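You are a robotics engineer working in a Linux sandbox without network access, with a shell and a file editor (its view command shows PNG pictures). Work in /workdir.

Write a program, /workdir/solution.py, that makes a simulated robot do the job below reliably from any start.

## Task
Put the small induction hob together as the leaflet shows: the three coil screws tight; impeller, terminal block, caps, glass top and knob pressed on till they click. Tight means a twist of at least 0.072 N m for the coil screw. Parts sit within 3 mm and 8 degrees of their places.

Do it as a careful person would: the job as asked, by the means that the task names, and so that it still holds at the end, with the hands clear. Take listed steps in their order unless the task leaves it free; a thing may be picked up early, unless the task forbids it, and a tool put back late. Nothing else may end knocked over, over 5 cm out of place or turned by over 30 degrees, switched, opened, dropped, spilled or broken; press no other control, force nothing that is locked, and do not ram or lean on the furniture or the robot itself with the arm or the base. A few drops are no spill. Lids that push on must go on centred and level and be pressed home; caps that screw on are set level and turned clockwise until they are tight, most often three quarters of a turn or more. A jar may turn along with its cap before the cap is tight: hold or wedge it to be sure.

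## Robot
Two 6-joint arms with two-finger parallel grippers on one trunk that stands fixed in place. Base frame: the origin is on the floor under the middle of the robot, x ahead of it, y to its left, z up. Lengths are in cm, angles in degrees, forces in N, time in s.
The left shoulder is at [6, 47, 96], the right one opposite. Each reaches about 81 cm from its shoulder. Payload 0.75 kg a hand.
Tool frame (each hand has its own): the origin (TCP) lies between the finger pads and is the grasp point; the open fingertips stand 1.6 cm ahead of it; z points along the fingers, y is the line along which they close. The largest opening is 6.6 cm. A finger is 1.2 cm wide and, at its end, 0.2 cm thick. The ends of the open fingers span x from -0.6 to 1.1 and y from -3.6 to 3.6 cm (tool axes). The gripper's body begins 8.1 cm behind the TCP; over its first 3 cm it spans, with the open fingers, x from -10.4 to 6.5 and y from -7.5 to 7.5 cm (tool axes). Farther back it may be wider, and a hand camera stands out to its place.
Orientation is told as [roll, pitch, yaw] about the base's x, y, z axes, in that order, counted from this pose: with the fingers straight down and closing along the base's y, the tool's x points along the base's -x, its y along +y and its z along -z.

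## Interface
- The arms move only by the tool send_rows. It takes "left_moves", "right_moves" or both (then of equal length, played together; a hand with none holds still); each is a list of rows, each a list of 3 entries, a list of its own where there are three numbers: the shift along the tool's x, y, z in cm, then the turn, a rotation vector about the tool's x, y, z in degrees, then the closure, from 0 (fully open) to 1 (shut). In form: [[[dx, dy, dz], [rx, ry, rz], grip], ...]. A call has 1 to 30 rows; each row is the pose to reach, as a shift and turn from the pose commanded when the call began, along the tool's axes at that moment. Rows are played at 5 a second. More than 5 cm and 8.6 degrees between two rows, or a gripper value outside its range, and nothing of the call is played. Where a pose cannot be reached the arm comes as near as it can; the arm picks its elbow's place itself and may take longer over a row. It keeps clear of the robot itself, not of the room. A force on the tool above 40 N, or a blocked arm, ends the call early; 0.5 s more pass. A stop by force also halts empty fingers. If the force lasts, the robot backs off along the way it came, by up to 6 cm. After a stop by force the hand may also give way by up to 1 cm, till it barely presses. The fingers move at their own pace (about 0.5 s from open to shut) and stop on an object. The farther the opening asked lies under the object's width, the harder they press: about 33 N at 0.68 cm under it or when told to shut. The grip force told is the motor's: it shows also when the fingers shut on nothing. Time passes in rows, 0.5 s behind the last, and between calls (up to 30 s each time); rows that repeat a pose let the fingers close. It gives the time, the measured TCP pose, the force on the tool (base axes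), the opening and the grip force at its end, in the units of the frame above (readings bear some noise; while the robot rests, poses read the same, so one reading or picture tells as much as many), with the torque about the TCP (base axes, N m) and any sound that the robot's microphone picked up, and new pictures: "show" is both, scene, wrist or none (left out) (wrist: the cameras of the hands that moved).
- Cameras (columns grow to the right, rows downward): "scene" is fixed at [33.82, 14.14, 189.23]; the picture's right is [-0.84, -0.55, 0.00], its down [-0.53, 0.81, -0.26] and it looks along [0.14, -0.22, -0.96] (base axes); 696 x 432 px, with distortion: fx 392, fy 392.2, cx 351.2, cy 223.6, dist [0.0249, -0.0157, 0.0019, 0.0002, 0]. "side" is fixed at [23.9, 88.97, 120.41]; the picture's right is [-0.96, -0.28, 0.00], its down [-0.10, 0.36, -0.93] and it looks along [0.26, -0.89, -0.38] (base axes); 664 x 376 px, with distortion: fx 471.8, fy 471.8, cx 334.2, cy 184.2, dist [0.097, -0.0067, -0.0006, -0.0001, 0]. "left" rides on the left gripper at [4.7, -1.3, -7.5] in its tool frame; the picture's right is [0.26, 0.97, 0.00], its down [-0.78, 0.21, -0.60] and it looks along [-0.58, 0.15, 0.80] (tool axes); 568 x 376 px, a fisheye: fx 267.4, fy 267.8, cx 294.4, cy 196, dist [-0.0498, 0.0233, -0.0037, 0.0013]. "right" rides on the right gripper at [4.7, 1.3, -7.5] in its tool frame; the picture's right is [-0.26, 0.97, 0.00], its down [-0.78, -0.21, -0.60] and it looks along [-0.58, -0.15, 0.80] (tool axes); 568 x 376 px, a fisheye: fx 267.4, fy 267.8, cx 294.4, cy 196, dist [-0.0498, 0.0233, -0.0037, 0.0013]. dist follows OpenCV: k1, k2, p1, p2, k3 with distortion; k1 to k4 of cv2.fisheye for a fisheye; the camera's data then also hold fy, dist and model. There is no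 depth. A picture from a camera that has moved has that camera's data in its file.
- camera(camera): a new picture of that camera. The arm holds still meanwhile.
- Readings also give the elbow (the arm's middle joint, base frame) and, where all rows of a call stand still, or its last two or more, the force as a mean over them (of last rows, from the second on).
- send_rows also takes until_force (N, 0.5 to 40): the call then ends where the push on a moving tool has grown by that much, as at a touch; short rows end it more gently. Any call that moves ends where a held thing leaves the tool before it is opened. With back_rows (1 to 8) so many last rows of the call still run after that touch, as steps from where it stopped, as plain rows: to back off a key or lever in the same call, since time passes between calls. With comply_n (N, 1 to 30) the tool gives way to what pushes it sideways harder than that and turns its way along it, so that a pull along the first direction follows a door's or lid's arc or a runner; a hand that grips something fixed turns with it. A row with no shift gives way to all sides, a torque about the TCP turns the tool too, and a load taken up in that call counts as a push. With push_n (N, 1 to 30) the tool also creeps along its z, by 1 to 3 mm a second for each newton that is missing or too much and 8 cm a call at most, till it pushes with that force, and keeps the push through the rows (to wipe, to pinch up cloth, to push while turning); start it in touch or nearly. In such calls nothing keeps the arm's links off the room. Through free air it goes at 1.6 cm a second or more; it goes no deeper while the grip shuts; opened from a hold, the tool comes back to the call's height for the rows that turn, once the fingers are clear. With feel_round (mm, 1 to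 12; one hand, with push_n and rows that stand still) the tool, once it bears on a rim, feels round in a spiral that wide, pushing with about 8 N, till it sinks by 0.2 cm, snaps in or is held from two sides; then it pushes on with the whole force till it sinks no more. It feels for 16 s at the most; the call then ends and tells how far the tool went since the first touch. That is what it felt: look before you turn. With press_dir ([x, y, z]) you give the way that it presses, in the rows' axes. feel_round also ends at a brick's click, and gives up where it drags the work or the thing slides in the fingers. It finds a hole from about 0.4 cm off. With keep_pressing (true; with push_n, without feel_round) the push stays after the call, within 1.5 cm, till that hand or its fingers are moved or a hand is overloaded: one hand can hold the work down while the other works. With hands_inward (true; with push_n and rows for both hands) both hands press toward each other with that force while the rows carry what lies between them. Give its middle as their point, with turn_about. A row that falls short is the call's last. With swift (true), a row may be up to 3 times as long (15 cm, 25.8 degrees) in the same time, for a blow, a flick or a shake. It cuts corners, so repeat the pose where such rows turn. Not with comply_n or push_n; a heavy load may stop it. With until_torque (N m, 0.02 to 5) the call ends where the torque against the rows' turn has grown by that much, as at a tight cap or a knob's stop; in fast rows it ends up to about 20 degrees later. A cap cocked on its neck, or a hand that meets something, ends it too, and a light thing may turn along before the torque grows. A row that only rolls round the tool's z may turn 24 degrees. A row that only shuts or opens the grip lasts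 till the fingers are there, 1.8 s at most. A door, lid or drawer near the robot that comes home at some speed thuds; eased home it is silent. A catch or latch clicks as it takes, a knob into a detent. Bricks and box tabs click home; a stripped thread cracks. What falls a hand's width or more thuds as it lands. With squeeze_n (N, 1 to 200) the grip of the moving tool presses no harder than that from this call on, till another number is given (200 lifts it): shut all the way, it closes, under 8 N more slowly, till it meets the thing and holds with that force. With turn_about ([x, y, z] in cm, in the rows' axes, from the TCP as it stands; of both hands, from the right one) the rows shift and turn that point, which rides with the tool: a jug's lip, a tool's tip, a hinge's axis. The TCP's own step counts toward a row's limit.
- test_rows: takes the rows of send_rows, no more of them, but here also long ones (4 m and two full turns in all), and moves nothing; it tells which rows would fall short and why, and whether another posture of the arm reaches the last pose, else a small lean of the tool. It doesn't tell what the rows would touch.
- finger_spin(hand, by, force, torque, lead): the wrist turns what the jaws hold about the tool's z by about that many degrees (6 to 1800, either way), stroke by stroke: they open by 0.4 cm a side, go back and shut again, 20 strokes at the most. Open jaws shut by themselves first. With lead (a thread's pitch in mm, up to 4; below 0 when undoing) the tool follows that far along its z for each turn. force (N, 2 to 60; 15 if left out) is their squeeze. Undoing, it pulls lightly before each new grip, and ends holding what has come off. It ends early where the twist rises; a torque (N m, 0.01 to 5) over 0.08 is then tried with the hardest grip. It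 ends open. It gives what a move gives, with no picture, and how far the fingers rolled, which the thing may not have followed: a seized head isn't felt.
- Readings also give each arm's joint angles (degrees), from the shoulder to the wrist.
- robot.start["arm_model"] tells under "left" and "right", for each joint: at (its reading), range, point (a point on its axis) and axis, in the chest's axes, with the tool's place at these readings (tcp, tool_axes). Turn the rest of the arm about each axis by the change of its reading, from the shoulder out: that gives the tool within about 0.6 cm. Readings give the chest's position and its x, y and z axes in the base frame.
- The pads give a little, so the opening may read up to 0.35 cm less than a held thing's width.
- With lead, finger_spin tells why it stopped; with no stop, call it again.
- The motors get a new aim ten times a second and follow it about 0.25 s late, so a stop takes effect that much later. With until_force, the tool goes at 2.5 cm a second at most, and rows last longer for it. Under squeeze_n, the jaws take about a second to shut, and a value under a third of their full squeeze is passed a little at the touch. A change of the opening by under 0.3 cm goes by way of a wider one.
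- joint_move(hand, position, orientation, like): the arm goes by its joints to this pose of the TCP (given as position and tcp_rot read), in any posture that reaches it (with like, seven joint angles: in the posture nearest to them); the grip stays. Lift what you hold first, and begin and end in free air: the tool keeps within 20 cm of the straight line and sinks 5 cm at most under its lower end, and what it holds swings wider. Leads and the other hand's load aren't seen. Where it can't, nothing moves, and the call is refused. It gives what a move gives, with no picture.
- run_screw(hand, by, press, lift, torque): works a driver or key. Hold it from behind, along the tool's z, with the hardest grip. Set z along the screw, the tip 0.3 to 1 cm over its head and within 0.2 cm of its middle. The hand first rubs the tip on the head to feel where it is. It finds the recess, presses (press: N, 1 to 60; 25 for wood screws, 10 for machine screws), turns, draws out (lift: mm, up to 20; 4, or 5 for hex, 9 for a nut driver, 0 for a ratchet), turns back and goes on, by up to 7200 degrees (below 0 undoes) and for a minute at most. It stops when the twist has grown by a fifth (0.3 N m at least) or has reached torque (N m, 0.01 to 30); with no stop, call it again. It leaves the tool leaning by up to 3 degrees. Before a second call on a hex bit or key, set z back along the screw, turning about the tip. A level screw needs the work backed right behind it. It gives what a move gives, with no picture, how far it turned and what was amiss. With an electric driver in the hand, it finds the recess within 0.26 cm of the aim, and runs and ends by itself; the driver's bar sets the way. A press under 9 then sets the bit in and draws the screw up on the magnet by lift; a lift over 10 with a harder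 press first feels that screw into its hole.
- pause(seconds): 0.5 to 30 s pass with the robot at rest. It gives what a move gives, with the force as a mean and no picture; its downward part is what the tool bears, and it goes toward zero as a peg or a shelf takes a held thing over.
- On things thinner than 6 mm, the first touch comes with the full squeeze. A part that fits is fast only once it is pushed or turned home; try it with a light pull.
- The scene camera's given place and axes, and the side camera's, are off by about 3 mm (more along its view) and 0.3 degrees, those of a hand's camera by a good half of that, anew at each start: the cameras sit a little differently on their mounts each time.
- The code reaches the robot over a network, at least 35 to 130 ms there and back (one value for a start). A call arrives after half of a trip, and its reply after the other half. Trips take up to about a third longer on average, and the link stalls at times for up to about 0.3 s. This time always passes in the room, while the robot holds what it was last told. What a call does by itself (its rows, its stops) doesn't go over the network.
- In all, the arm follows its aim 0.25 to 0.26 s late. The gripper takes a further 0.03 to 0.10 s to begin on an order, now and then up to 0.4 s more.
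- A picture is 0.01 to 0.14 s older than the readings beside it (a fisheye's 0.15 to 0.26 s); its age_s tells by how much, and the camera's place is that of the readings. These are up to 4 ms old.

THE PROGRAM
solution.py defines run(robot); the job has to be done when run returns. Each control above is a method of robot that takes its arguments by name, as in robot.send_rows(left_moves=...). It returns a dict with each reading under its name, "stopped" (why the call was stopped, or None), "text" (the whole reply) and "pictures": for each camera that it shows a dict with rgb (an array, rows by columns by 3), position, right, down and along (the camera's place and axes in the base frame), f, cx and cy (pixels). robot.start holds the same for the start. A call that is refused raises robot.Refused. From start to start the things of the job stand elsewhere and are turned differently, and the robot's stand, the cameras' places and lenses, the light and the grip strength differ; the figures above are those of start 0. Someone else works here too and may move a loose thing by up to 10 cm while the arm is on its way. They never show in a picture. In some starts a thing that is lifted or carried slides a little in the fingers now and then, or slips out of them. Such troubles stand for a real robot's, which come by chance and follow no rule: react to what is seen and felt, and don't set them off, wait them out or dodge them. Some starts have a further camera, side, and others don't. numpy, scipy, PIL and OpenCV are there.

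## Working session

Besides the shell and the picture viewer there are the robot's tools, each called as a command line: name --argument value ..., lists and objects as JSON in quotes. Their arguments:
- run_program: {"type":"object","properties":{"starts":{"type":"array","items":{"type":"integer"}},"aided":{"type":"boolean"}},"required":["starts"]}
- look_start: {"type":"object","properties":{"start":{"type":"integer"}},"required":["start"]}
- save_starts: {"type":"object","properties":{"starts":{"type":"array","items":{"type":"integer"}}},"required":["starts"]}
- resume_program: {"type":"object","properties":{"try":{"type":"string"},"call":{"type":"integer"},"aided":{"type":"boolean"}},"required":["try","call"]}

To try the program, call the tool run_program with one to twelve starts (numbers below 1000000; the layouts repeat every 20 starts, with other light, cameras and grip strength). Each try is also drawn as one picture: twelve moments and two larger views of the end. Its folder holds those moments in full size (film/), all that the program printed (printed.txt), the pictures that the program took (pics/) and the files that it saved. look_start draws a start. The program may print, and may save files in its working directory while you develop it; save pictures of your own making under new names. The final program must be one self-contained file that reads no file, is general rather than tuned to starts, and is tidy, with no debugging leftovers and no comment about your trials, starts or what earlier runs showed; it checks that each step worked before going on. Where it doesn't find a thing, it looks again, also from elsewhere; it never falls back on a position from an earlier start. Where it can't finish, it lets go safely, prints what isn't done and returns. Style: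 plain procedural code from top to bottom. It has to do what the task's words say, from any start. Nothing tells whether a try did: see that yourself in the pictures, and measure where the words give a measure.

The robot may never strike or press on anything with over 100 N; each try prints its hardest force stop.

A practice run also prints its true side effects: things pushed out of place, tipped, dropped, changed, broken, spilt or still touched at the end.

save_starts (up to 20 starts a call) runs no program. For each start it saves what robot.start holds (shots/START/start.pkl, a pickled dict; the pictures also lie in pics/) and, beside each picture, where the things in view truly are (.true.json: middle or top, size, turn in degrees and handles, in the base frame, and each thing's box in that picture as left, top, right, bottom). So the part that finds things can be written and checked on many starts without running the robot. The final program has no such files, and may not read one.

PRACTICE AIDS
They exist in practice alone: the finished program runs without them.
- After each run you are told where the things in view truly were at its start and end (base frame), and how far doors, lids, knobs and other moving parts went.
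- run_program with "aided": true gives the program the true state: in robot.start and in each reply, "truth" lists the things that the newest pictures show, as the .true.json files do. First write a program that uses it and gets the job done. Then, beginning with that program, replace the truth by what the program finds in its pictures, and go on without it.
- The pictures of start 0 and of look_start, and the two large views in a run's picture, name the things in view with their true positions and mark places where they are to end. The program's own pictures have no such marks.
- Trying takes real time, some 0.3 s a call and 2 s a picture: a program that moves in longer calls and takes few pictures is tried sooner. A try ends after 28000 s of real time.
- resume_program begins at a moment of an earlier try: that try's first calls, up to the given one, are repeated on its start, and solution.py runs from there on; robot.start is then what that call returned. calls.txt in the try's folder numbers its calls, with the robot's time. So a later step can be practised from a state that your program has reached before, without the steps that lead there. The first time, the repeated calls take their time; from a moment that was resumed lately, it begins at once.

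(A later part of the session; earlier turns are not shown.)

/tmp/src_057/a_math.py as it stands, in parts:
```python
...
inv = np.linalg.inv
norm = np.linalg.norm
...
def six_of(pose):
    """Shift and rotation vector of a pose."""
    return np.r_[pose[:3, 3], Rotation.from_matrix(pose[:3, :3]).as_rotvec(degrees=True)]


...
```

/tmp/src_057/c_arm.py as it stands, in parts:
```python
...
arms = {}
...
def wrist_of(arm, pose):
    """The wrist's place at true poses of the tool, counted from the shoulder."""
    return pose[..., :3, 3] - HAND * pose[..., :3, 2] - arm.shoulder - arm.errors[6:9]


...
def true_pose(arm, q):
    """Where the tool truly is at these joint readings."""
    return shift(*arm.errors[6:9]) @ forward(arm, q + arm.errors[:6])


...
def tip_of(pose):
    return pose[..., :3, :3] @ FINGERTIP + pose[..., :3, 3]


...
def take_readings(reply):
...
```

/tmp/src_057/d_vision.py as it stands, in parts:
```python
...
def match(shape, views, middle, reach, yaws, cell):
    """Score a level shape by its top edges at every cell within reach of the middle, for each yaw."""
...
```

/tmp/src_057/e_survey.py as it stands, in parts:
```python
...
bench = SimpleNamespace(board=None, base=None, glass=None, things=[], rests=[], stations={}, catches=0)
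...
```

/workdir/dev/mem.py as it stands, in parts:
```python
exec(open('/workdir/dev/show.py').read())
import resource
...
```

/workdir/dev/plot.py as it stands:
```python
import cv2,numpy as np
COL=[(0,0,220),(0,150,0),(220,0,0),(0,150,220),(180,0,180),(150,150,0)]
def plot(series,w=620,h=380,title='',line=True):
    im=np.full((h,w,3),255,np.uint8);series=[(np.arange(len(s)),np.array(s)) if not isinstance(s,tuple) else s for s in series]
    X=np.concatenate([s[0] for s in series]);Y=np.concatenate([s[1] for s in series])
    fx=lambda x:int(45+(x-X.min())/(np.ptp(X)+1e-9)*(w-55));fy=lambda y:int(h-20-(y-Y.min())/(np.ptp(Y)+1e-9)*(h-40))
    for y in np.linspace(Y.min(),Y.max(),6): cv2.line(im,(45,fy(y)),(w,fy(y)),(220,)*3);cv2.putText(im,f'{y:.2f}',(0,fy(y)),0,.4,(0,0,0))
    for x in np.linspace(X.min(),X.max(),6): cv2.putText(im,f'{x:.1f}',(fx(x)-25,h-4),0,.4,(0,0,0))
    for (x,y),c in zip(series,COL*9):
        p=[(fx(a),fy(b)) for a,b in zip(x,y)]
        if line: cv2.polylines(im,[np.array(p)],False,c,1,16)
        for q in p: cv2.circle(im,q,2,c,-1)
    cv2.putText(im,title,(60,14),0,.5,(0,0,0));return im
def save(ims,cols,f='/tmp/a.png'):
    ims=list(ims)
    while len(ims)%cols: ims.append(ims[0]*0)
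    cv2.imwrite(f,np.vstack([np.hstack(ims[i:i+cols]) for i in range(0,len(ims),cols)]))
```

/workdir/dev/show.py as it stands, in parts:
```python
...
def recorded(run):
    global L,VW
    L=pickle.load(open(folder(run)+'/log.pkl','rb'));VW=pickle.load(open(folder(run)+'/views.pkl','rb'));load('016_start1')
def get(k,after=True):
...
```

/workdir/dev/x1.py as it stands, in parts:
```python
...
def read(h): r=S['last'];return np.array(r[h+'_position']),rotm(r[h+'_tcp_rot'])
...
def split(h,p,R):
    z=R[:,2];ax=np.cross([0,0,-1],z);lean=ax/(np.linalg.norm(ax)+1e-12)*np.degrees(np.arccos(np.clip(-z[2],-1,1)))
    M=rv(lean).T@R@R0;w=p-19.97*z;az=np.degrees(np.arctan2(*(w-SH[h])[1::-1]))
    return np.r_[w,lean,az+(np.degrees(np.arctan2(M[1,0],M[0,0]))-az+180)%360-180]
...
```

```bash
cd /workdir && cat src/f_plan.py && for r in runs/057_*; do echo $r; grep -h "SETBACK\|heard: pop\|DOUBT\|stations" $r/notes.txt | cut -c1-200; done
```

```text
# ----------------------------------------------------------------------------
# Planning: how to hold each part, and where the base has to stand for it
# ----------------------------------------------------------------------------

LEANS = np.array([0, 8, 14, 20, 25, 30, 35])
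BASE_PLAN = [block(0, 0, 14.5, 12, 0, WALL.top)]

# Gripper's body, hand camera and bracket: least and most x, half width, and nearest z in the tool's frame.
BODY = [(-3.5, 3.5, 7.5, -8.1), (2.5, 6.8, 3.5, -7.0), (-10.4, -3, 2.6, -8.5)]

# take: the tool in the part's frame as it is picked up; put: the same as it is set in.
Way = namedtuple("Way", "arm grip take put cost")


@functools.cache
def hand_cloud(gap):
    corners = finger_sections(gap, np.arange(FINGER[0, 0], FINGER[-1, 0], -0.35))
    points = [corners.reshape(-1, 3), ((corners + corners[:, :, [1, 3, 0, 2]]) / 2).reshape(-1, 3)]
    for x0, x1, half, z in BODY:
        points.append(list(itertools.product(np.linspace(x0, x1, 6), np.arange(-half, half + 0.1, half / round(half)), (z, z - 2.5))))
    return np.vstack(points)


def clearance(poses, gap, things):
    """Room to spare round the hand at each pose; the farther from the fingertips, the more is asked for."""
    cloud = hand_cloud(gap)
    margins = np.minimum(0.12 * (FINGERTIP[2] - cloud[:, 2]), 0.6)
    points = cloud @ poses[:, :3, :3].swapaxes(1, 2) + poses[:, None, :3, 3]
    room = np.ones(points.shape[:2])
    for thing in things:
        local = carry(inv(thing.pose), points)
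        near = (local[..., 2] < max(solid.z1 for solid in thing.shape) + 1.5) & (norm(local[..., :2], axis=-1) < radius_of(thing.shape) + 1.5)
        room[near] = np.minimum(room[near], distance_to(thing.shape, local[near]))
    return (room - margins).min(1)


def radius_of(shape):
    return max(norm(outline(solid)[0], axis=1).max() for solid in shape)


def strain(arm, poses):
    """How awkward it is for an arm to work at each pose: stretched out, or with the wrist rolled far."""
    wrists = wrist_of(arm, poses)
    stretch = norm(wrists, axis=-1)
    roll = abs(wrap(bearing(poses[..., :2, 1].T) - 90 - bearing(wrists.T))).T
    cost = (np.maximum(stretch - 54, 0) / 3) ** 2 + (roll / 150) ** 2
    return np.where((stretch < REACH - 0.3) & (roll < 155), cost, np.inf)


def distance_in_plan(plan, poses, points):
    points = points[np.unique((points[:, :2] / 0.6).round(), axis=0, return_index=True)[1]]
    plan = [solid._replace(z0=-99, z1=99) for solid in plan]
    return np.concatenate([distance_to(plan, (points - some[:, None, :3, 3]) @ some[:, :3, :3]).min(1)
                           for some in np.array_split(poses, len(poses) // 1000 + 1)])


def room_for(plan, poses, things):
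    """How far a shape stays from the things, seen from above, at each of its poses."""
    room = np.full(len(poses), np.inf)
    for thing in things:
        points = np.vstack([outline(solid)[0] for solid in thing.shape if "o" in solid.use])
        points = carry(thing.pose, np.insert(points, 2, 0, axis=1))
        points = points[cdist(points[:, :2], poses[:, :2, 3]).min(1) < radius_of(plan) + 2]
        if len(points):
            room = np.minimum(room, distance_in_plan(plan, poses, points))
    return room


def inside_board(points):
    """How far points lie inside the board's rim."""
    return (BOARD[0][2:4] - abs(carry(inv(bench.board.pose), points)[..., :2])).min(-1)


def stands_firm(poses):
    """Whether the base has all its feet on the board."""
    feet = np.array([(x, y, 0) for x in (12.7, -12.7) for y in (10.3, -10.3)])
    return (inside_board(feet @ poses[:, :3, :3].swapaxes(1, 2) + poses[:, None, :3, 3]) > -0.2).all(1)


def lying_about():
    """All that is on the board beside the hob."""
    return [thing for thing in bench.things if thing is not bench.base] + bench.rests


def pose_grid(xs, ys, yaws):
    return np.array([shift(x, y) @ turn(z=yaw) for x, y, yaw in itertools.product(xs, ys, yaws)])


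def turning_place():
    """Where the base can turn right round, hanging least over the board's rim, once the glass is aside."""
    places = bench.home @ pose_grid(np.arange(-8, 8, 0.25), np.arange(-8, 8, 0.25), [0])
    others = [thing for thing in lying_about() if thing is not bench.glass]
    room = room_for([drum(0, 0, radius_of(BASE_PLAN), 0, 1)], places, others)
    merit = 10 * np.minimum(room, 0.8) + inside_board(places[:, :3, 3]) - 0.1 * norm((places - bench.home)[:, :2, 3], axis=1)
    return places[merit.argmax(), :3, 3]


def grasp(point, yaw, lean):
    """The tool in a part's frame, with the lowest corner of the fingertips at a point's height."""
    sine = np.sin(np.radians(lean))
    return hand_at(np.add(point, (*polar(min(1.2 * sine, 0.3), yaw), 0.53 * sine)), yaw, lean)


def ways_to_fit(part, seat, hob, loose):
    """All the ways to hold a part that are clear both where it lies and at its seat among the hob's parts."""
    ways = []
    for grip in KINDS[part.name].grips:
        for lean in LEANS[LEANS <= grip.lean]:
            grasps = np.array([grasp(grip.tip, yaw, lean) for yaw in grip.yaws or ALL_ROUND])
            room_here = clearance(part.pose @ grasps, grip.opening, loose)
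            room_there = clearance(seat @ grasps, grip.opening, [thing_at(hob, np.eye(4))])
            for arm in arms.values():
                costs = np.where(room_here > 0, strain(arm, part.pose @ grasps), np.inf) + (lean / 18) ** 2
                for i in np.flatnonzero(room_there > 0):
                    k = i if grip.yaws else costs.argmin()
                    if costs[k] < np.inf:
                        ways.append(Way(arm, grip, grasps[k], grasps[i], costs[k]))
    return ways


def costs_of(ways, part, seat, stations, margin):
    """The cost of each way (rows) with the base at each station (columns), where its wall may bar the pick."""
    costs = np.full((len(ways) + 1, len(stations)), np.inf)
    for row, way in zip(costs, ways):
        row[:] = way.cost + strain(way.arm, stations @ seat @ way.put)
        close = (row < np.inf) & (norm((stations - part.pose)[:, :2, 3], axis=1) < 35)
        points = carry(part.pose @ way.take, hand_cloud(way.grip.opening))
        points = points[points[:, 2] < level() + WALL.top + 0.6]
        row[close] += np.where(distance_in_plan(BASE_PLAN, stations[close], points) < margin, np.inf, 0)
    return costs


def driving_lean(arm, heads):
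    """How far the driver has to lean for the arm to reach screw heads at these points."""
    length = HAND + BELLY + 0.5
    wrists = heads + (0, 0, length) - arm.shoulder - arm.errors[6:9]
    return np.degrees(np.maximum(norm(wrists[..., :2], axis=-1) - np.sqrt(57.6 ** 2 - wrists[..., 2] ** 2), 0) / length)


def next_of(name, things):
    """Of the things of a kind, the one that is most in the base's way."""
    return min((thing for thing in things if thing.name == name), key=lambda thing: norm((thing.pose - bench.home)[:3, 3]))


def nearest_arm(thing):
    return min(arms.values(), key=lambda arm: norm(thing.pose[:3, 3] - arm.shoulder))


def plan_stations(steps):
    """The base's pose for each of the steps that makes the whole of them easiest, counting its moves."""
    middle = turning_place()
    offsets = pose_grid(np.arange(-11, 3, 0.5), np.arange(-12, 12, 0.5), range(0, 360, 30))
    stations = shift(*middle) @ turn(z=yaw_of(bench.home)) @ offsets
    stations = np.vstack([[bench.base.pose], stations[stands_firm(stations)]])
    loose = lying_about()
    hob = bench.base.shape
    free = {id(thing): room_for(BASE_PLAN, stations, [thing]) > 0.45 for thing in loose}
    yaws = np.array([yaw_of(station) for station in stations]).round()
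    tables = []
    for name, place, how in steps:
        usable = np.all(list(free.values()), axis=0)
        usable[0] = True
        loose = [thing for thing in loose if id(thing) in free]
        part = next_of(name, loose)
        if how == "drive":
            leans = driving_lean(nearest_arm(part), (stations @ (*place, 1))[:, :3])
            tables.append(np.where(usable, np.where(leans < 8.5, (leans / 4) ** 2, 100), 1e3))
            continue
        costs = np.full(len(stations), 1e3)
        ways = ways_to_fit(part, shift(*place), hob, loose)
        costs[usable] = costs_of(ways, part, shift(*place), stations[usable], 1.2).min(0).clip(0, 100)
        tables.append(costs)
        hob = hob + moved(part.shape, *place)
        del free[id(part)]
    ahead, choices = np.zeros(len(stations)), []
    for costs in tables[::-1]:
        here = costs + ahead
        ahead, choice = here.copy(), np.arange(len(stations))
        for yaw in set(yaws):
            elsewhere = here + 1.5 + abs(wrap(yaws - yaw)) / 30
            better = (yaws == yaw) & (here > elsewhere.min())
            ahead[better], choice[better] = elsewhere.min(), elsewhere.argmin()
        choices.append(choice)
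    return stations[list(itertools.accumulate(choices[::-1], lambda at, choice: choice[at], initial=0))[1:]]


runs/057_start26
162 c71 v25 stations [ 57. -4. -180.] [ 55. -1. -90.] [ 55. -1. -90.] [ 55. -1. -90.] [ 55. -1. -90.] [59. 11. 0.] [59. 11. 0.] [59. 11. 0.] [54. 8. 90.] [54. 8. 90.] [54. -0. 90.] [54. -0. 90.] [54. 
205 c93 v29 SETBACK the fingers landed on the base 
268 c129 v41 stations [ 57. -4. -180.] [ 55. -1. -90.] [ 55. -1. -90.] [ 55. -1. -90.] [ 55. -1. -90.] [59. 11. 0.] [59. 11. 0.] [59. 11. 0.] [54. 8. 90.] [54. 8. 90.] [54. -0. 90.] [54. -0. 90.] [54.
698 c409 v71 SETBACK no hold on the base 
758 c444 v83 stations [59. 11. 0.] [59. 11. 0.] [59. 11. 0.] [54. 8. 90.] [54. 8. 90.] [54. -0. 90.] [54. -0. 90.] [54. -0. 90.] [54. -0. 90.] [ 55. -4. -90.] [ 55. -4. -90.] [ 57. 11. -180.] [ 57. 11
758 c444 v83 SETBACK no hold on the base 
825 c479 v95 stations [59. 11. 0.] [59. 11. 0.] [59. 11. 0.] [54. 8. 90.] [54. 8. 90.] [54. -0. 90.] [54. -0. 90.] [54. -0. 90.] [54. -0. 90.] [ 55. -4. -90.] [ 55. -4. -90.] [ 57. 11. -180.] [ 57. 11
825 c479 v95 SETBACK no hold on the base 
893 c514 v107 stations [59. 11. 0.] [59. 11. 0.] [59. 11. 0.] [54. 8. 90.] [54. 8. 90.] [54. -0. 90.] [54. -0. 90.] [54. -0. 90.] [54. -0. 90.] [ 55. -4. -90.] [ 55. -4. -90.] [ 57. 11. -180.] [ 57. 1
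893 c514 v107 SETBACK no hold on the base 
961 c549 v119 stations [59. 11. 0.] [59. 11. 0.] [59. 11. 0.] [54. 8. 90.] [54. 8. 90.] [54. -0. 90.] [54. -0. 90.] [54. -0. 90.] [54. -0. 90.] [ 55. -4. -90.] [ 55. -4. -90.] [ 57. 11. -180.] [ 57. 1
961 c549 v119 SETBACK no hold on the base 
runs/057_start27
155 c71 v25 stations [ 57. -4. -180.] [ 55. -2. -90.] [ 55. -2. -90.] [ 55. -2. -90.] [ 55. -2. -90.] [59. 10. 0.] [59. 10. 0.] [59. 10. 0.] [54. 8. 90.] [54. 8. 90.] [54. -1. 90.] [54. -1. 90.] [54. 
280 c148 v34 SETBACK the terminal block is not where it was 
334 c183 v46 stations [ 57. -4. 180.] [ 55. -2. -90.] [ 55. -2. -90.] [ 55. -2. -90.] [ 55. -2. -90.] [59. 10. 0.] [59. 10. 0.] [59. 10. 0.] [54. 8. 90.] [54. 8. 90.] [54. -1. 90.] [54. -1. 90.] [54. 
664 c412 v72 SETBACK the fingers landed on the base 
723 c447 v84 stations [59. 10. 0.] [59. 10. 0.] [59. 10. 0.] [54. 8. 90.] [54. 8. 90.] [54. -1. 90.] [54. -1. 90.] [54. -1. 90.] [54. -1. 90.] [ 55. -4. -90.] [ 55. -4. -90.] [ 57. 10. -180.] [ 57. 10
1385 c940 v140 DOUBT
2162 c1462 v183 SETBACK a screw does not get tight 
2217 c1497 v195 stations [ 57. 10. -179.] [54. 8. 90.] [55. -4. 90.] [55. -4. 90.]
2675 c1777 v216 SETBACK a screw does not get tight 
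2730 c1812 v228 stations [ 57. 10. -179.] [54. 8. 90.] [55. -4. 90.] [55. -4. 90.]
3188 c2092 v249 SETBACK a screw does not get tight 
3243 c2127 v261 stations [ 57. 10. -179.] [54. 8. 90.] [55. -4. 90.] [55. -4. 90.]
3533 c2320 v276 SETBACK the screwdriver has shifted in the hand 
3588 c2355 v288 stations [ 57. 11. -178.] [54. 8. 90.] [55. -4. 90.] [55. -4. 90.]
3807 c2502 v299 SETBACK the screwdriver has shifted in the hand 
runs/057_start28
160 c71 v25 stations [ 57. -5. 180.] [ 54. -2. -90.] [ 54. -2. -90.] [ 54. -2. -90.] [ 54. -2. -90.] [59. 10. -0.] [59. 10. -0.] [59. 10. -0.] [54. 7. 90.] [54. 7. 90.] [54. -2. 90.] [54. -2. 90.] [54
482 c285 v49 SETBACK the impeller is not where it was 
539 c320 v61 stations [ 54. -3. -90.] [ 54. -3. -90.] [59. 10. -0.] [59. 10. -0.] [59. 10. -0.] [54. 7. 90.] [54. 7. 90.] [54. -2. 90.] [54. -2. 90.] [54. -2. 90.] [54. -2. 90.] [ 57. -7. 180.] [ 57. 
1044 c671 v100 DOUBT
1057 c682 v101 SETBACK the fingers missed the spring 
1114 c717 v113 stations [54. -2. 89.] [54. -2. 89.] [54. -2. 89.] [54. -2. 89.] [ 57. -7. 180.] [ 57. -7. 180.] [ 56. 10. 180.] [ 56. 10. 180.] [54. 7. 90.] [54. -5. 90.] [54. -5. 90.]
1395 c913 v137 SETBACK there is no way to get the screw to its seat 
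1452 c948 v149 stations [ 57. -8. 179.] [ 56. 9. 180.] [ 56. 9. 180.] [54. 7. 90.] [ 57. -8. 179.] [ 57. -8. 179.]
1452 c948 v149 SETBACK there is no way to get the screw to its seat 
1570 c1009 v173 stations [ 57. -8. 179.] [ 56. 9. 180.] [ 56. 9. 180.] [54. 7. 90.] [ 57. -8. 179.] [ 57. -8. 179.]
1570 c1009 v173 SETBACK there is no way to get the screw to its seat 
1636 c1044 v185 stations [ 57. -8. 179.] [ 56. 9. 180.] [ 56. 9. 180.] [54. 7. 90.] [ 57. -8. 179.] [ 57. -8. 179.]
1636 c1044 v185 SETBACK there is no way to get the screw to its seat 
1700 c1079 v197 stations [ 57. -8. 179.] [ 56. 9. 180.] [ 56. 9. 180.] [54. 7. 90.] [ 57. -8. 179.] [ 57. -8. 179.]
1700 c1079 v197 SETBACK there is no way to get the screw to its seat 
runs/057_start29
159 c71 v25 stations [ 57. -5. 179.] [ 55. -3. -91.] [ 55. -3. -91.] [ 55. -3. -91.] [ 55. -3. -91.] [59. 9. -1.] [59. 9. -1.] [59. 9. -1.] [54. 6. 89.] [54. 6. 89.] [54. -2. 89.] [54. -2. 89.] [54. -
2278 c1543 v169 SETBACK the sensor holder is not where it was 
2334 c1578 v181 stations [55. -5. 89.] [55. -5. 89.]
runs/057_start30
158 c71 v25 stations [ 57. -4. -179.] [ 54. -1. -89.] [ 54. -1. -89.] [ 54. -1. -89.] [ 54. -1. -89.] [59. 9. 1.] [59. 9. 1.] [59. 9. 1.] [54. 7. 91.] [54. 7. 91.] [54. -0. 91.] [54. -0. 91.] [54. -0.
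222 c110 v29 SETBACK no hold on the base 
279 c145 v41 stations [ 57. -4. -179.] [ 54. -1. -89.] [ 54. -1. -89.] [ 54. -1. -89.] [ 54. -1. -89.] [59. 9. 1.] [59. 9. 1.] [59. 9. 1.] [54. 7. 91.] [54. 7. 91.] [54. -0. 91.] [54. -0. 91.] [54. -0
279 c145 v41 SETBACK no hold on the base 
355 c180 v53 stations [ 57. -4. -179.] [ 54. -1. -89.] [ 54. -1. -89.] [ 54. -1. -89.] [ 54. -1. -89.] [59. 9. 1.] [59. 9. 1.] [59. 9. 1.] [54. 7. 91.] [54. 7. 91.] [54. -0. 91.] [54. -0. 91.] [54. -0
355 c180 v53 SETBACK no hold on the base 
430 c215 v65 stations [ 57. -4. -179.] [ 54. -1. -89.] [ 54. -1. -89.] [ 54. -1. -89.] [ 54. -1. -89.] [59. 9. 1.] [59. 9. 1.] [59. 9. 1.] [54. 7. 91.] [54. 7. 91.] [54. -0. 91.] [54. -0. 91.] [54. -0
430 c215 v65 SETBACK no hold on the base 
512 c250 v77 stations [ 57. -4. -179.] [ 54. -1. -89.] [ 54. -1. -89.] [ 54. -1. -89.] [ 54. -1. -89.] [59. 9. 1.] [59. 9. 1.] [59. 9. 1.] [54. 7. 91.] [54. 7. 91.] [54. -0. 91.] [54. -0. 91.] [54. -0
512 c250 v77 SETBACK no hold on the base 
runs/057_start31
155 c71 v25 stations [ 58. -4. -180.] [ 55. -1. -90.] [ 55. -1. -90.] [ 55. -1. -90.] [ 55. -1. -90.] [60. 11. 0.] [60. 11. 0.] [60. 11. 0.] [55. 8. 90.] [55. 8. 90.] [55. -0. 90.] [55. -0. 90.] [55. 
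386 c222 v41 SETBACK the fan frame is not where it was 
441 c257 v53 stations [ 55. -1. -90.] [ 55. -1. -90.] [ 55. -1. -90.] [ 55. -1. -90.] [60. 11. 0.] [60. 11. 0.] [60. 11. 0.] [55. 8. 90.] [55. 8. 90.] [55. -0. 90.] [55. -0. 90.] [55. -0. 90.] [55. -0
1110 c758 v108 DOUBT
1144 c786 v112 DOUBT
1461 c1026 v140 SETBACK the fingers landed on the base 
1519 c1061 v152 stations [ 57. 9. -180.] [ 55. 8. -90.] [57. 10. 0.] [ 55. -4. -90.] [ 55. -4. -90.]
1891 c1310 v174 SETBACK the fingers landed on the base 
1948 c1345 v186 stations [ 55. 8. -90.] [57. 10. 0.] [ 55. -4. -90.] [ 55. -4. -90.]
1968 c1350 v188 SETBACK the fingers landed on the base 
2025 c1385 v200 stations [ 55. 8. -90.] [57. 10. 0.] [ 55. -4. -90.] [ 55. -4. -90.]
2044 c1390 v202 SETBACK the fingers landed on the base 
2101 c1425 v214 stations [ 55. 8. -90.] [57. 10. 0.] [ 55. -4. -90.] [ 55. -4. -90.]
2120 c1430 v216 SETBACK the fingers landed on the base 
2178 c1465 v228 stations [ 55. 8. -90.] [57. 10. 0.] [ 55. -4. -90.] [ 55. -4. -90.]
2198 c1470 v230 SETBACK the fingers landed on the base 
runs/057_start32
161 c71 v25 stations [ 57. -4. -180.] [ 55. -2. -90.] [ 55. -2. -90.] [ 55. -2. -90.] [ 55. -2. -90.] [59. 10. 0.] [59. 10. 0.] [59. 10. 0.] [54. 7. 90.] [54. 7. 90.] [54. -1. 90.] [54. -1. 90.] [54. 
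401 c225 v41 SETBACK the fingers landed on the fan frame 
459 c260 v53 stations [ 55. -2. -90.] [ 55. -2. -90.] [ 55. -2. -90.] [ 55. -2. -90.] [59. 10. 0.] [59. 10. 0.] [59. 10. 0.] [54. 7. 90.] [54. 7. 90.] [55. -1. 90.] [55. -1. 90.] [55. -1. 90.] [55. -1
1133 c725 v105 SETBACK stopped in row 7 (right hand): the held thing left the tool; the commanded pose is now the measured one 
1192 c761 v117 stations [55. -2. 90.] [55. -2. 90.] [ 55. -4. -90.] [ 55. -4. -90.] [ 57. 10. -180.] [ 57. 10. -180.] [54. 7. 90.] [55. -4. 90.] [55. -4. 90.]
1247 c793 v121 DOUBT
1366 c878 v133 SETBACK the fingers landed on the base 
1428 c913 v145 stations [ 55. -4. -90.] [ 55. -4. -90.] [ 57. 10. -180.] [ 57. 10. -180.] [54. 7. 90.] [55. -4. 90.] [55. -4. 90.]
1447 c918 v147 SETBACK the fingers landed on the base 
1508 c953 v159 stations [ 55. -4. -90.] [ 55. -4. -90.] [ 57. 10. -180.] [ 57. 10. -180.] [54. 7. 90.] [55. -4. 90.] [55. -4. 90.]
2566 c1630 v221 SETBACK the screwdriver has shifted in the hand 
2624 c1665 v233 stations [54. 7. 91.] [55. -4. 90.] [55. -4. 90.]
runs/057_start34
156 c71 v25 stations [ 58. -5. -180.] [ 56. -2. -90.] [ 56. -2. -90.] [ 56. -2. -90.] [ 56. -2. -90.] [60. 9. 0.] [60. 9. 0.] [60. 9. 0.] [55. 7. 90.] [55. 7. 90.] [56. -2. 90.] [56. -2. 90.] [56. -2.
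184 c87 v27 SETBACK no hold on the base 
241 c122 v39 stations [ 58. -5. -180.] [ 56. -2. -90.] [ 56. -2. -90.] [ 56. -2. -90.] [ 56. -2. -90.] [60. 9. 0.] [60. 9. 0.] [60. 9. 0.] [55. 7. 90.] [55. 7. 90.] [55. -1. 90.] [55. -1. 90.] [55. -1
241 c122 v39 SETBACK no hold on the base 
314 c157 v51 stations [ 58. -5. -180.] [ 56. -2. -90.] [ 56. -2. -90.] [ 56. -2. -90.] [ 56. -2. -90.] [60. 9. 0.] [60. 9. 0.] [60. 9. 0.] [55. 7. 90.] [55. 7. 90.] [56. -2. 90.] [56. -2. 90.] [56. -2
314 c157 v51 SETBACK no hold on the base 
389 c192 v63 stations [ 58. -5. -180.] [ 55. -2. -90.] [ 55. -2. -90.] [ 55. -2. -90.] [ 55. -2. -90.] [60. 9. 0.] [60. 9. 0.] [60. 9. 0.] [55. 7. 90.] [55. 7. 90.] [55. -2. 90.] [55. -2. 90.] [55. -2
389 c192 v63 SETBACK no hold on the base 
463 c227 v75 stations [ 58. -5. -180.] [ 55. -2. -90.] [ 55. -2. -90.] [ 55. -2. -90.] [ 55. -2. -90.] [60. 9. 0.] [60. 9. 0.] [60. 9. 0.] [55. 7. 90.] [55. 7. 90.] [55. -2. 90.] [55. -2. 90.] [55. -2
463 c227 v75 SETBACK no hold on the base 
runs/057_start35
156 c71 v25 stations [ 56. -4. 180.] [ 54. -2. -90.] [ 54. -2. -90.] [ 54. -2. -90.] [ 54. -2. -90.] [59. 9. -0.] [59. 9. -0.] [59. 9. -0.] [54. 7. 90.] [54. 7. 90.] [54. -2. 90.] [54. -2. 90.] [54. -
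runs/057_start36
160 c71 v25 stations [ 57. -4. 180.] [ 54. -2. -90.] [ 54. -2. -90.] [ 54. -2. -90.] [ 54. -2. -90.] [59. 10. -0.] [59. 10. -0.] [59. 10. -0.] [54. 8. 90.] [54. 8. 90.] [54. -1. 90.] [54. -1. 90.] [54
179 c77 v27 SETBACK the fingers landed on the base 
238 c112 v39 stations [ 56. -3. 180.] [ 54. -1. -90.] [ 54. -1. -90.] [ 54. -1. -90.] [ 54. -1. -90.] [59. 10. -0.] [59. 10. -0.] [59. 10. -0.] [54. 7. 90.] [54. 7. 90.] [54. -1. 90.] [54. -1. 90.] [5
1258 c826 v119 SETBACK the fingers landed on the base 
1321 c862 v131 stations [ 54. -4. -90.] [ 54. -4. -90.] [ 56. 10. 180.] [ 56. 10. 180.] [54. 7. 90.] [54. -4. 90.] [54. -4. 90.]
1372 c887 v135 SETBACK the fingers landed on the base 
1431 c922 v147 stations [ 54. -4. -90.] [ 54. -4. -90.] [ 56. 10. 180.] [ 56. 10. 180.] [54. 7. 90.] [54. -4. 90.] [54. -4. 90.]
1544 c997 v156 SETBACK the screw is not seen in the hand 
1600 c1032 v168 stations [ 54. -4. -91.] [ 56. 10. 180.] [ 56. 10. 180.] [54. 7. 90.] [54. -4. 90.] [54. -4. 90.]
2581 c1657 v225 SETBACK the sensor holder has slid in the fingers 
2637 c1692 v237 stations [54. -4. 89.] [54. -4. 89.]
2689 c1720 v240 SETBACK the sensor holder has slid in the fingers 
2745 c1755 v252 stations [54. -4. 89.] [54. -4. 89.]
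2816 c1796 v257 SETBACK the fingers missed the heat sensor 
2822 c1801 v257 SETBACK stopped in row 1 (right hand): the force on the tool passed its limit at 40 N (the readings are from after the stop); the commanded pose is now the measured one 
2881 c1837 v269 stations [54. -4. 89.]
2906 c1846 v270 SETBACK stopped in row 2 (right hand): the force on the tool passed its limit at 40 N (the readings are from after the stop); the commanded pose is now the measured one 
2962 c1881 v282 stations [54. -4. 89.]
2988 c1890 v283 SETBACK stopped in row 2 (right hand): the force on the tool passed its limit at 40 N (the readings are from after the stop); the commanded pose is now the measured one 
3046 c1926 v295 stations [54. -4. 89.]
3071 c1935 v296 SETBACK the fingers missed the heat sensor 
```

```bash
cd /workdir && cat dev/lib.py dev/show.py dev/drv.py
```

```text
# loads the program's sources for offline work
import sys,glob,pickle,time
sys.path.insert(0,'/workdir/dev')
from plot import save,plot
for _f in sorted(glob.glob('/workdir/src/*.py'),key=lambda f:f.replace('b_','b1')): exec(compile(open(_f).read(),_f,'exec'))
np.set_printoptions(suppress=True,linewidth=200,precision=2)
def bgr(v,gain=1.4): return (255*(np.asarray(v.lens['rgb'])[...,::-1]/255)**(1/gain)).astype(np.uint8)
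def overlay(v,ss,scale=2,mask=True):
    im=cv2.resize(bgr(v),None,fx=scale,fy=scale,interpolation=cv2.INTER_CUBIC)
    if mask: cv2.drawContours(im,[c*scale for c in cv2.findContours(v.free.astype(np.uint8),cv2.RETR_LIST,1)[0]],-1,(255,255,0),1)
    for s in ss:
        if len(s[2]):
            sup=edge_offsets(*s,1.2)[2]
            for u,k in zip(project(v,carry(s[1].pose,s[2][:,:3])),sup): cv2.circle(im,tuple(((u+.5)*scale-.5).round().astype(int)),1,(0,255,0) if k>.4 else (255,0,255),-1)
    return im[::-1,::-1].copy() if v.arm else im
def load(run):
    L=pickle.load(open(glob.glob(f'/workdir/runs/{run}')[0]+'/log.pkl','rb'))
    connect(SimpleNamespace(start=L[0]));return L
def view_at(L,i):
    d=L[i];take_readings(d);c=list(d['pictures'])[0];p=d['pictures'][c]
    if isinstance(p['rgb'],tuple): p={**p,'rgb':cv2.imdecode(np.fromfile(p['rgb'][0],np.uint8,p['rgb'][2],offset=p['rgb'][1]),1)}
    return view_of(p,arms.get(c))
TRUE=[('board',BOARD,55.77,-1.5,0),('base',BASE,59,-1.5,0),('glass',GLASS,59.2,27.5,0),('coil',COIL,64.3,-25.5,1),('module',MODULE,49.8,-23.5,1),('strip',STRIP,39.8,-1.5,1),('fan',FAN_FRAME,69.8,-41.5,0),('impeller',IMPELLER,60.3,-41.5,0),('terminal',TERMINAL,46.8,-34,0),('baffle',BAFFLE,46.8,-41.5,0),('holder',HOLDER,52.8,-43.5,0),('sensor',SENSOR,40.8,-32.5,.1),('knob',KNOB,40.8,-39,0)]+[('spring',SPRING,52.8,y,0) for y in(-34.5,-39)]+[('screw',SCREW,40.8,y,0) for y in(-17.5,-21.5,-25.5)]+[('cap',CAP,39.8,y,0) for y in(15,19.4,23.8,28.2)]
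def true_things(): return [SimpleNamespace(name=n,shape=s,pose=shift(x,y,75.2+z)) for n,s,x,y,z in TRUE]
def sub(f,a,b):
    f='/workdir/src/'+f if '/' not in f else f
    s=open(f).read();assert a in s,(f,a);open(f,'w').write(s.replace(a,b))
def found(st='18'):
    L=load('016_start'+st);E,T=pickle.load(open(f'/workdir/dev/data/found{st}.pkl','rb'))
    D=shift(59,-1.5,75.2)@inv(T[1][1])
    bench.things=[thing_at(KINDS[n].shape,shift(*(D@p)[:3,3]),n) for n,p in T];bench.glass,bench.base=bench.things[:2];bench.home=bench.base.pose
    bench.board=thing_at(BOARD,shift(55.77,-1.5,75.2));bench.rests=[thing_at(KINDS[t.name].rest,t.pose) for t in bench.things if KINDS[t.name].rest]
import types
_m=sys.modules['kit']=types.ModuleType('kit');_m.Solid=Solid;Solid.__module__='kit'
def state(run,name):
    load('016_start1');n,a,b=pickle.load(open(folder(run)+f'/state_{name}.pkl','rb'));arms.update(a);vars(bench).update(b);return n
def folder(run): return sorted(glob.glob('/workdir/runs/'+run.replace(':','_start')+'*'))[0]
def between(f,a,b,new):
    f='/workdir/src/'+f;s=open(f).read();i=s.index(a);j=s.index(b,i) if b else len(s);open(f,'w').write(s[:i]+new+s[j:])
# show.py RUN cols size zoom idx... : crops round the fingertips with the model's edges; size 0 = whole
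exec(open('/workdir/dev/lib.py').read())
def recorded(run):
    global L,VW
    L=pickle.load(open(folder(run)+'/log.pkl','rb'));VW=pickle.load(open(folder(run)+'/views.pkl','rb'));load('016_start1')
def get(k,after=True):
    d=VW[k]
    for h,a in arms.items(): a.errors=d['errors'][h];a.mount=d['mounts'][h]
    v=view_at(L,d['i']);bench.board=thing_at(BOARD,d['board'])
    bench.things=[thing_at(KINDS[t[0]].shape,t[1],t[0]) for t in (d.get('after',d['things']) if after else d['things'])]
    for t in bench.things:
        if t.name=='glass top': bench.glass=t
        if t.name=='base':
            bench.base=t
            if isinstance(d.get('solids'),list): t.shape=d['solids']
    return v
def crop(v,k,size,zoom,marks=True,at=None):
    im=overlay(v,[sighting(v,t,bench.things) for t in bench.things] if marks else [],zoom,False)
    if size:
        u=project(v,carry(v.tool.pose,(.8,0,3)) if at is None else at);u=(np.array(v.image.shape[1::-1])-1-u)*zoom
        im=cv2.getRectSubPix(im,(int(size*zoom),int(size*zoom*.8)),tuple(u))
    cv2.putText(im,str(k),(5,22),0,.7,(0,255,255),2);return im
if __name__=='__main__' and len(sys.argv)>4 and 'show' in sys.argv[0]:
    recorded(sys.argv[1]);ims=[]
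    for a in sys.argv[5:]:
        k=int(a.strip('n'));ims.append(crop(get(k),k,int(sys.argv[3]),int(sys.argv[4]),'n' not in a))
    save(ims,int(sys.argv[2]))
def cal026():
    recorded('026');V=[get(k) for k in range(len(VW))];E,B,P=pickle.load(open('/workdir/dev/data/cal026.pkl','rb'))
    set_errors(np.r_[E['left'],E['right']],V);bench.board.pose=B
    for t,p in zip(bench.things,P): t.pose=p
    for v in V: mask_view(v)
    return V
# drv.py RUN:start : the driver's story
import sys,glob,re
num=lambda s:[float(x) for x in re.findall(r'-?\d+\.?\d*',s)]
F=lambda v,k=2:','.join(f'{x:.{k}f}'.replace('0.','.') if abs(x)<1 else f'{x:.{k}f}' for x in v)
for f in sorted(glob.glob('/workdir/runs/'+sys.argv[1].replace(':','_start'))):
  out=''
  for l in open(f+'/notes.txt'):
    m=re.match(r'(\d+) c(\d+) v(-?\d+) (.*)',l)
    if not m: continue
    t,c,v,s=m.groups();n=num(s)
    if s.startswith('lying'): out+=f'\n{t} c{c} v{v} ly{F(n[:1])}'
    elif s.startswith('driver'): out+=f' | v{v} d{F(n[:1])} {F(n[1:4],1)} b{F(n[4:5],1)}'
    elif s.startswith('touch'): out+=f' T{F(n[:1])} {F(n[1:3],1)} F{n[6]:.0f}'
    elif s.startswith('rolled'): out+=f' R{s.split()[1][0]}{s.split()[2][0]}{n[0]:.0f} {F(n[1:4],1)} F{n[6]:.0f}'
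    elif s.startswith('STATE') and out: out+=f' [{s.split()[1]} c{c}]'
    elif s.startswith('SETBACK') and out: out+=' X:'+s[8:40]
  if out: print('==',f[-7:],out)
```

```bash
cd /workdir && grep -v stations runs/057_start34/notes.txt | sed -n 1,60p | cut -c1-170 | awk '$1>150' | head -30; echo; grep -v stations runs/057_start30/notes.txt | awk '$1>157 && $1<225' | cut -c1-170; echo;  grep -v stations runs/057_start26/notes.txt | awk '$1>640 && $1<700' | cut -c1-170
```

```text
152 c67 v25 slide [60.3 35.78 -0.45] [60.41 35.99 0.06] [-0.02 0.22 -0.04] [0.37 2.59] 0.65
156 c71 v25 STATE t2 02:26:36 cpu 72
170 c75 v27 confirm base 0.84 [-0.02 0.02 -0.01 0.06 -0.03 -0.04]
176 c79 v27 slide [60.51 1.21 1.33] [60.52 0.58 0.04] [ 0.27 -0.33 -0.01 -0.26 -0.4 -0.02] [-2.92 4.07 5.36 4.07] 0.0
177 c80 v27 slide [60.66 1.68 -4.54] [60.67 1.98 -2.96] [-0.34 -0.02 -0.1 0.31 -0.05 -0.01] [ 3.58 1.59 -3.25 1.4 ] 0.0
178 c81 v27 slide [ 60.27 1.54 -10.64] [60.42 1.98 -8.96] [-0.24 0.15 -0.07 0.43 0.04 0. ] [ 4.73 -0.1 -5.54 0.67] 0.0
179 c82 v27 slide [ 61.01 1.73 -16.43] [ 60.92 1.98 -14.96] [-0.46 0.02 -0.11 0.13 -0.11 -0.04] [ 5.16 -0.23 -3.19 1.3 ] 0.0
184 c87 v27 SETBACK no hold on the base 
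241 c122 v39 find glass top [0.8 0.71] [60.18 35.71 75.39]
241 c122 v39 find base [0.7 0.58] [61.11 1.63 75.25]
241 c122 v39 find coil [0.7 0.56] [ 65.47 -25.52 76.29]
241 c122 v39 find power module [0.74 0.59] [ 50.94 -23.51 76.27]
241 c122 v39 find key strip [0.79 0.7 ] [40.92 -1.51 76.27]
241 c122 v39 find fan frame [0.76 0.76] [ 70.93 -41.54 75.29]
241 c122 v39 find screwdriver [0.67 0.44] [41.06 38.14 75.29]
241 c122 v39 find knob [0.8 0.49] [ 41.98 -39.01 75.28]
241 c122 v39 find impeller [0.88 0.53] [ 61.47 -41.53 75.29]
241 c122 v39 find terminal block [0.65 0.44] [ 47.93 -34.02 75.28]
241 c122 v39 find air baffle [0.91 0.7 ] [ 47.93 -41.49 75.29]
241 c122 v39 find sensor holder [0.84 0.59] [ 53.95 -43.52 75.28]
241 c122 v39 find heat sensor [0.86 0.39] [ 41.96 -32.52 75.38]
241 c122 v39 find cap [0.87 0.86 0.81 0.8 0.21] [40.89 28.13 75.29] [40.9 23.73 75.29] [40.91 19.33 75.29] [40.91 14.94 75.29]
241 c122 v39 find spring [0.67 0.63 0.44] [ 53.95 -34.52 75.29] [ 53.96 -39.06 75.29]
241 c122 v39 find screw [0.78 0.67 0.65 0.53] [ 41.95 -25.49 75.29] [ 41.97 -21.53 75.29] [ 41.96 -17.5 75.29]
241 c122 v39 SETBACK no hold on the base 
314 c157 v51 find glass top [0.8 0.71] [60.16 35.71 75.39]
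314 c157 v51 find base [0.7 0.58] [61.12 1.64 75.26]
314 c157 v51 find coil [0.7 0.56] [ 65.45 -25.52 76.3 ]
314 c157 v51 find power module [0.74 0.59] [ 50.94 -23.51 76.27]
314 c157 v51 find key strip [0.79 0.69] [40.92 -1.5 76.28]

158 c71 v25 STATE t2 02:27:40 cpu 69
172 c75 v27 confirm base 0.89 [ 0.02 -0.02 0.02 -0.06 -0.08 -0.04]
178 c79 v27 slide [59.59 1.98 3.31] [59.3 1.2 0.54] [ 0.26 -0.55 0.01 -0.39 -0.09 0. ] [-3.24 7.16 5.42 1.05] 0.0
179 c80 v27 slide [59.25 3.4 4.08] [59.43 2.61 3.54] [ 0.29 -0.75 -0. 0.17 -0.65 -0.02] [-4.78 6.31 2.67 1.61] 0.0
180 c81 v27 slide [59.35 3.01 14.16] [59.43 2.61 12.54] [ 0.38 -0.2 -0.04 -0.06 -0.03 -0.05] [-5.58 2.28 6.07 -4.84] 0.0
182 c82 v27 slide [60.13 3.23 23.94] [60.18 2.61 21.54] [ 0.44 -0.25 -0.02 -0.24 -0.11 -0.08] [-5.81 1.67 7.72 -3.54] 0.0
183 c83 v27 slide [61.03 2.93 33.8 ] [60.93 2.61 30.54] [ 0.34 0.28 -0.02 -0.61 0.3 -0.11] [-4.81 -0.45 6.89 -2.64] 0.0
184 c84 v27 slide [60.84 3.05 41.45] [60.93 2.61 39.54] [ 0.3 -0.05 -0.02 -0.25 -0.14 -0.07] [-6.88 -0.89 6.9 -0.94] 0.0
186 c85 v27 slide [61.21 2.98 48.11] [60.93 2.61 48.54] [-0.32 -0.42 -0.04 -0.18 -0.46 -0.11] [-6.32 -1.97 6.86 -0.07] 0.0
187 c86 v27 slide [60.77 3.12 59.3 ] [60.93 2.61 57.54] [ 0.24 -0.12 -0.05 -0.23 -0.33 -0.12] [-7.05 -2.96 6.66 0.8 ] 0.0
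188 c87 v27 slide [60.29 3.02 67.96] [60.43 2.61 66.54] [ 0.15 -0.08 -0.07 -0.18 -0.32 -0.11] [-6.34 -4.64 5.68 1.71] 0.0
189 c88 v27 slide [59.68 2.98 74.48] [59.93 2.61 72.54] [ 0.21 0.08 -0.07 -0.21 -0.3 -0.13] [-5.84 -5.84 4.82 2.33] 0.0
205 c97 v29 confirm base 0.84 [ 0.13 0.01 -0.01 0.04 0. -0.24]
212 c101 v29 slide [60.23 2.68 79.1 ] [60.18 2.61 77.51] [ 0.36 0.19 -0.03 -0.38 0.27 -0.04] [-2.41 -0.11 5.26 -1.56] 0.0
213 c102 v29 slide [59.26 2.88 87.58] [59.43 2.61 86.6 ] [ 0.39 -0.06 -0.01 -0.06 -0.1 -0.02] [-5.42 0.55 3.66 -0.38] 0.0
214 c103 v29 slide [58.5 3.04 96.91] [58.68 2.61 95.69] [ 0.42 -0.11 -0.02 -0.13 -0.28 -0.03] [-4.97 -0.38 4. 0.08] 0.0
215 c104 v29 slide [ 59.48 2.81 105.85] [ 59.43 2.61 104.78] [ 0.12 0.1 -0.01 -0.34 -0.11 -0.05] [-2.86 -1.22 4.92 0.55] 0.0
216 c105 v29 slide [ 59.96 2.95 115.36] [ 60.18 2.61 113.87] [ 0.38 0.08 -0.04 -0.22 -0.27 -0.06] [-3.03 -1.75 4.52 1.39] 0.0
222 c110 v29 SETBACK no hold on the base 

647 c370 v67 in hand 0.74 [ 0.01 0.09 0.04 0.75 -0.27 0.33] far 0.0 [ 0.01 0.09 0.04 0.79 -0.32 0.3 ]
647 c370 v67 confirm base 0.81 [ 0.01 0.02 -0. -0.01 0.03 0.15]
650 c372 v68 in hand 0.77 [ 0. 0.01 -0. 0.07 -0.08 -0.16] far -0.0 [ 0. 0.01 -0. 0.07 -0.08 -0.16]
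650 c372 v68 confirm base 0.79 [-0.01 0.01 -0. 0.03 0.06 0.01]
650 c372 v68 room [0.4] 1.565739115511538
662 c386 v68 lowered 4.34 [ 0.03 -0.02 0.04] [-5.5 -5.6 8.3]
666 c387 v68 seated [ 0.05 -0.05 -0. ]
671 c392 v69 confirm base 0.81 [-0.02 0.03 -0. 0. 0.03 -0.06]
671 c392 v69 refit power module 0.71 [0.02 0.05 0.02 0.7 0.25 0.24]
671 c392 v69 sits 0.81 [0.02 0.05 0.02 0.7 0.25 0.24]
671 c392 v69 STATE t7 02:36:40 cpu 102
679 c395 v71 confirm base 0.83 [-0.01 -0.03 -0.01 0.07 -0.01 -0.09]
686 c399 v71 slide [ 56.09 0.05 -87.9 ] [ 55.91 -0.17 -88.9 ] [ 0.06 -0.09 0.02 -0.4 -0.01 0.02] [0.82 3.14 5.49 2.55] 0.0
687 c400 v71 slide [ 57.35 1.1 -88.38] [ 57.18 1.01 -88.9 ] [-0.05 -0.01 0.03 -0.28 0.02 0.02] [1.44 2.94 4.7 2.6 ] 0.0
688 c401 v71 slide [ 58.66 2.34 -88.37] [ 58.44 2.2 -88.9 ] [-0.09 -0.07 0.02 -0.33 -0.04 0.02] [0.84 3.21 4.8 2.76] 0.0
690 c402 v71 slide [ 58.97 2.58 -81.1 ] [ 59.11 2.59 -82.94] [ 0.57 0.34 -0.01 -0.29 0.33 -0.02] [-4.52 0.82 5.32 -0.31] 0.0
691 c403 v71 slide [ 59.38 2.77 -73. ] [ 59.61 2.59 -74.01] [ 0.44 0.02 0.04 -0.03 -0.04 -0.01] [-3.95 0.08 5.02 0.25] 0.0
692 c404 v71 slide [ 60.33 2.66 -64.74] [ 60.36 2.59 -65.08] [ 0.09 0.02 0.02 -0.06 -0.03 -0. ] [-3.18 -0.68 4.86 0.76] 0.0
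698 c409 v71 SETBACK no hold on the base 
```

```bash
cd /workdir && cat > dev/holds.py <<'EOF'
exec(open('/workdir/dev/show.py').read())
import re
for f in sorted(glob.glob('/workdir/runs/'+sys.argv[1].replace(':','_start'))):
    recorded(f.split('/')[-1])
    notes=open(f+'/notes.txt').read().split('\n')
    for k,l in enumerate(notes):
        m=re.match(r'(\d+) c(\d+) v(\d+) (.*)',l)
        if m and 'landed on the base' in l:
            c,v=int(m[2]),int(m[3]);get(v);vv=VW[v]
            d=L[c];take_readings(d)
            print(f[-2:],'c',c,'v',v,'base',six_of(bench.base.pose)[[0,1,5]].round(1),notes[k-1].split('confirm')[-1])
            for h,a in arms.items():
                aim=true_pose(a,d['aim'][h]);loc=inv(bench.base.pose)@aim
                print('   ',h,'tip',tip_of(loc),'z',loc[:3,2],'miss',(tip_of(a.pose)-tip_of(aim))@bench.base.pose[:3,:3],'F',a.force,'stretch',norm(wrist_of(a,aim)).round(1))
EOF
python dev/holds.py '057:*'
```

```text
26 c 93 v 29 base [ 60.2   2.3 -15.4]  base 0.84 [-0.03 0.11 -0.04 0.01 -0.01 -0.04]
    left tip [-14.4    4.03   3.86] z [ 0.21 -0.   -0.98] miss [0.2  0.04 0.22] F [-4.9  4.   1. ] stretch 51.5
    right tip [ -2.49 -11.77   3.86] z [ 0.    0.21 -0.98] miss [0.15 0.2  0.47] F [-4.6 -3.5  1.6] stretch 58.6
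27 c 412 v 72 base [ 60.3   2.6 -62.2]  base 0.77 [-0.17 -0.01 -0.02 0.05 -0.18 0.06]
    left tip [-14.56   3.89   3.84] z [ 0.21  0.   -0.98] miss [0.3  0.19 0.19] F [-6.6  4.7  1.5] stretch 55.3
    right tip [ -2.62 -11.89   3.87] z [ 0.    0.21 -0.98] miss [-0.24  0.31  0.51] F [-4.6 -5.3  1.3] stretch 58.9
31 c 1026 v 140 base [  60.4   -0.8 -117.4]  base 0.72 [ 0. -0.06 -0.05 0.18 0.13 0.29]
    left tip [  4.98 -11.93   3.8 ] z [-0.    0.21 -0.98] miss [0.07 0.03 0.06] F [-6.5  6.9  1.1] stretch 59.1
    right tip [14.35  7.82  3.84] z [-0.21  0.   -0.98] miss [-0.26  0.25  0.49] F [-1.6 -1.7  0.7] stretch 58.3
31 c 1310 v 174 base [  57.2    8.9 -178.9]  base 0.7 [-0.03 0.02 -0.06 0.18 0.09 0.03]
    left tip [  4.89 -11.88   3.87] z [-0.    0.21 -0.98] miss [ 0.21 -0.14 -0.21] F [-6.4  3.3  1.6] stretch 52.0
    right tip [ 9.79 11.89  3.95] z [-0.5   0.18 -0.85] miss [-0.44 -0.46  0.56] F [-2.3 -2.3  2.2] stretch 56.5
31 c 1350 v 188 base [  57.2    8.8 -178.8]  base 0.7 [-0.01 -0.02 -0.06 0.16 0.13 -0.07]
    left tip [  4.89 -11.92   3.81] z [-0.    0.21 -0.98] miss [ 0.13 -0.03 -0.08] F [-3.3  2.7  0.6] stretch 52.0
    right tip [ 9.84 11.84  3.86] z [-0.5   0.18 -0.85] miss [-0.36 -0.38  0.47] F [-4.8 -6.7  2. ] stretch 56.5
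31 c 1390 v 202 base [  57.2    8.8 -178.8]  base 0.69 [-0.01 -0.01 -0.07 0.18 0.11 -0.06]
    left tip [  4.89 -11.91   3.8 ] z [-0.    0.21 -0.98] miss [ 0.21 -0.08 -0.22] F [-6.   3.   2.6] stretch 52.0
    right tip [ 9.83 11.85  3.87] z [-0.5   0.18 -0.85] miss [-0.35 -0.36  0.61] F [-2.9 -5.6  1.7] stretch 56.5
31 c 1430 v 216 base [  57.2    8.9 -178.8]  base 0.69 [-0.03 0.01 -0.06 0.17 0.13 -0.08]
    left tip [  4.88 -11.89   3.8 ] z [-0.    0.21 -0.98] miss [ 0.12  0.03 -0.02] F [-4.3  2.   0.6] stretch 52.0
    right tip [ 9.82 11.87  3.86] z [-0.5   0.18 -0.85] miss [-0.38 -0.33  0.54] F [-3.6 -6.4  1. ] stretch 56.5
31 c 1470 v 230 base [  57.2    8.8 -178.9]  base 0.69 [ 0.02 -0. -0.03 0.19 0.13 -0.06]
    left tip [  4.93 -11.9    3.84] z [-0.    0.21 -0.98] miss [ 0.1   0.01 -0.05] F [-3.9  1.7  2.4] stretch 52.0
    right tip [ 9.86 11.86  3.91] z [-0.5   0.18 -0.85] miss [-0.39 -0.31  0.56] F [-3.3 -3.3  1.5] stretch 56.5
32 c 878 v 133 base [60.  -1.3 62.6]  base 0.78 [-0.04 -0.02 0.02 0.06 0.08 0.2 ]
    left tip [-0.07 11.86  3.93] z [ 0.26 -0.2  -0.95] miss [-0.16 -0.42  0.57] F [-2.9  3.2  1. ] stretch 58.8
    right tip [-14.38  -9.85   3.93] z [ 0.2  -0.26 -0.95] miss [ 0.29 -0.09  0.27] F [-7.6 -3.8  1.5] stretch 56.5
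32 c 918 v 147 base [60.  -1.3 62.9]  base 0.8 [ 0.02 0.01 0.03 0.11 0.05 -0.1 ]
    left tip [ 0.05 11.89  3.9 ] z [ 0.26 -0.2  -0.95] miss [-0.24 -0.43  0.47] F [-3.4  3.9  1.2] stretch 58.9
    right tip [-14.37  -9.75   3.87] z [ 0.2  -0.26 -0.95] miss [ 0.19 -0.05  0.25] F [-6.8 -3.3  1.9] stretch 56.5
36 c 77 v 27 base [58.7 -1.4 -0.2]  base 0.82 [-0.03 0.01 0.01 -0.04 -0.04 0.01]
    left tip [-12.31  11.89   3.88] z [ 0. -0. -1.] miss [-0.02  0.09  0.02] F [ 1.2 -1.6  1.5] stretch 55.2
    right tip [ -9.85 -11.87   3.9 ] z [ 0.    0.21 -0.98] miss [0.41 0.19 0.55] F [-0.2  0.1  2.2] stretch 51.9
36 c 826 v 119 base [58.6 -1.3 -6.9]  base 0.72 [-0. 0.01 -0.03 0.03 -0.05 0.17]
    left tip [-14.42   9.74   3.86] z [ 0.18  0.5  -0.85] miss [-0.04 -0.14  0.46] F [ 8.6 -9.9 -2. ] stretch 58.5
    right tip [ -2.43 -11.88   3.86] z [ 0.    0.21 -0.98] miss [0.04 0.11 0.06] F [-5.6 -3.   1.1] stretch 56.2
36 c 887 v 135 base [ 59.3  -1.1 -81.7]  base 0.78 [ 0.01 0. -0. 0.12 0.07 0.27]
    left tip [-14.31  -9.85   3.9 ] z [ 0.21  0.   -0.98] miss [0.19 0.15 0.45] F [0.5 0.  1.7] stretch 51.9
    right tip [14.44 -9.72  3.86] z [-0.  0. -1.] miss [ 0.01  0.08 -0.01] F [0.8 0.6 1.3] stretch 54.8
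```

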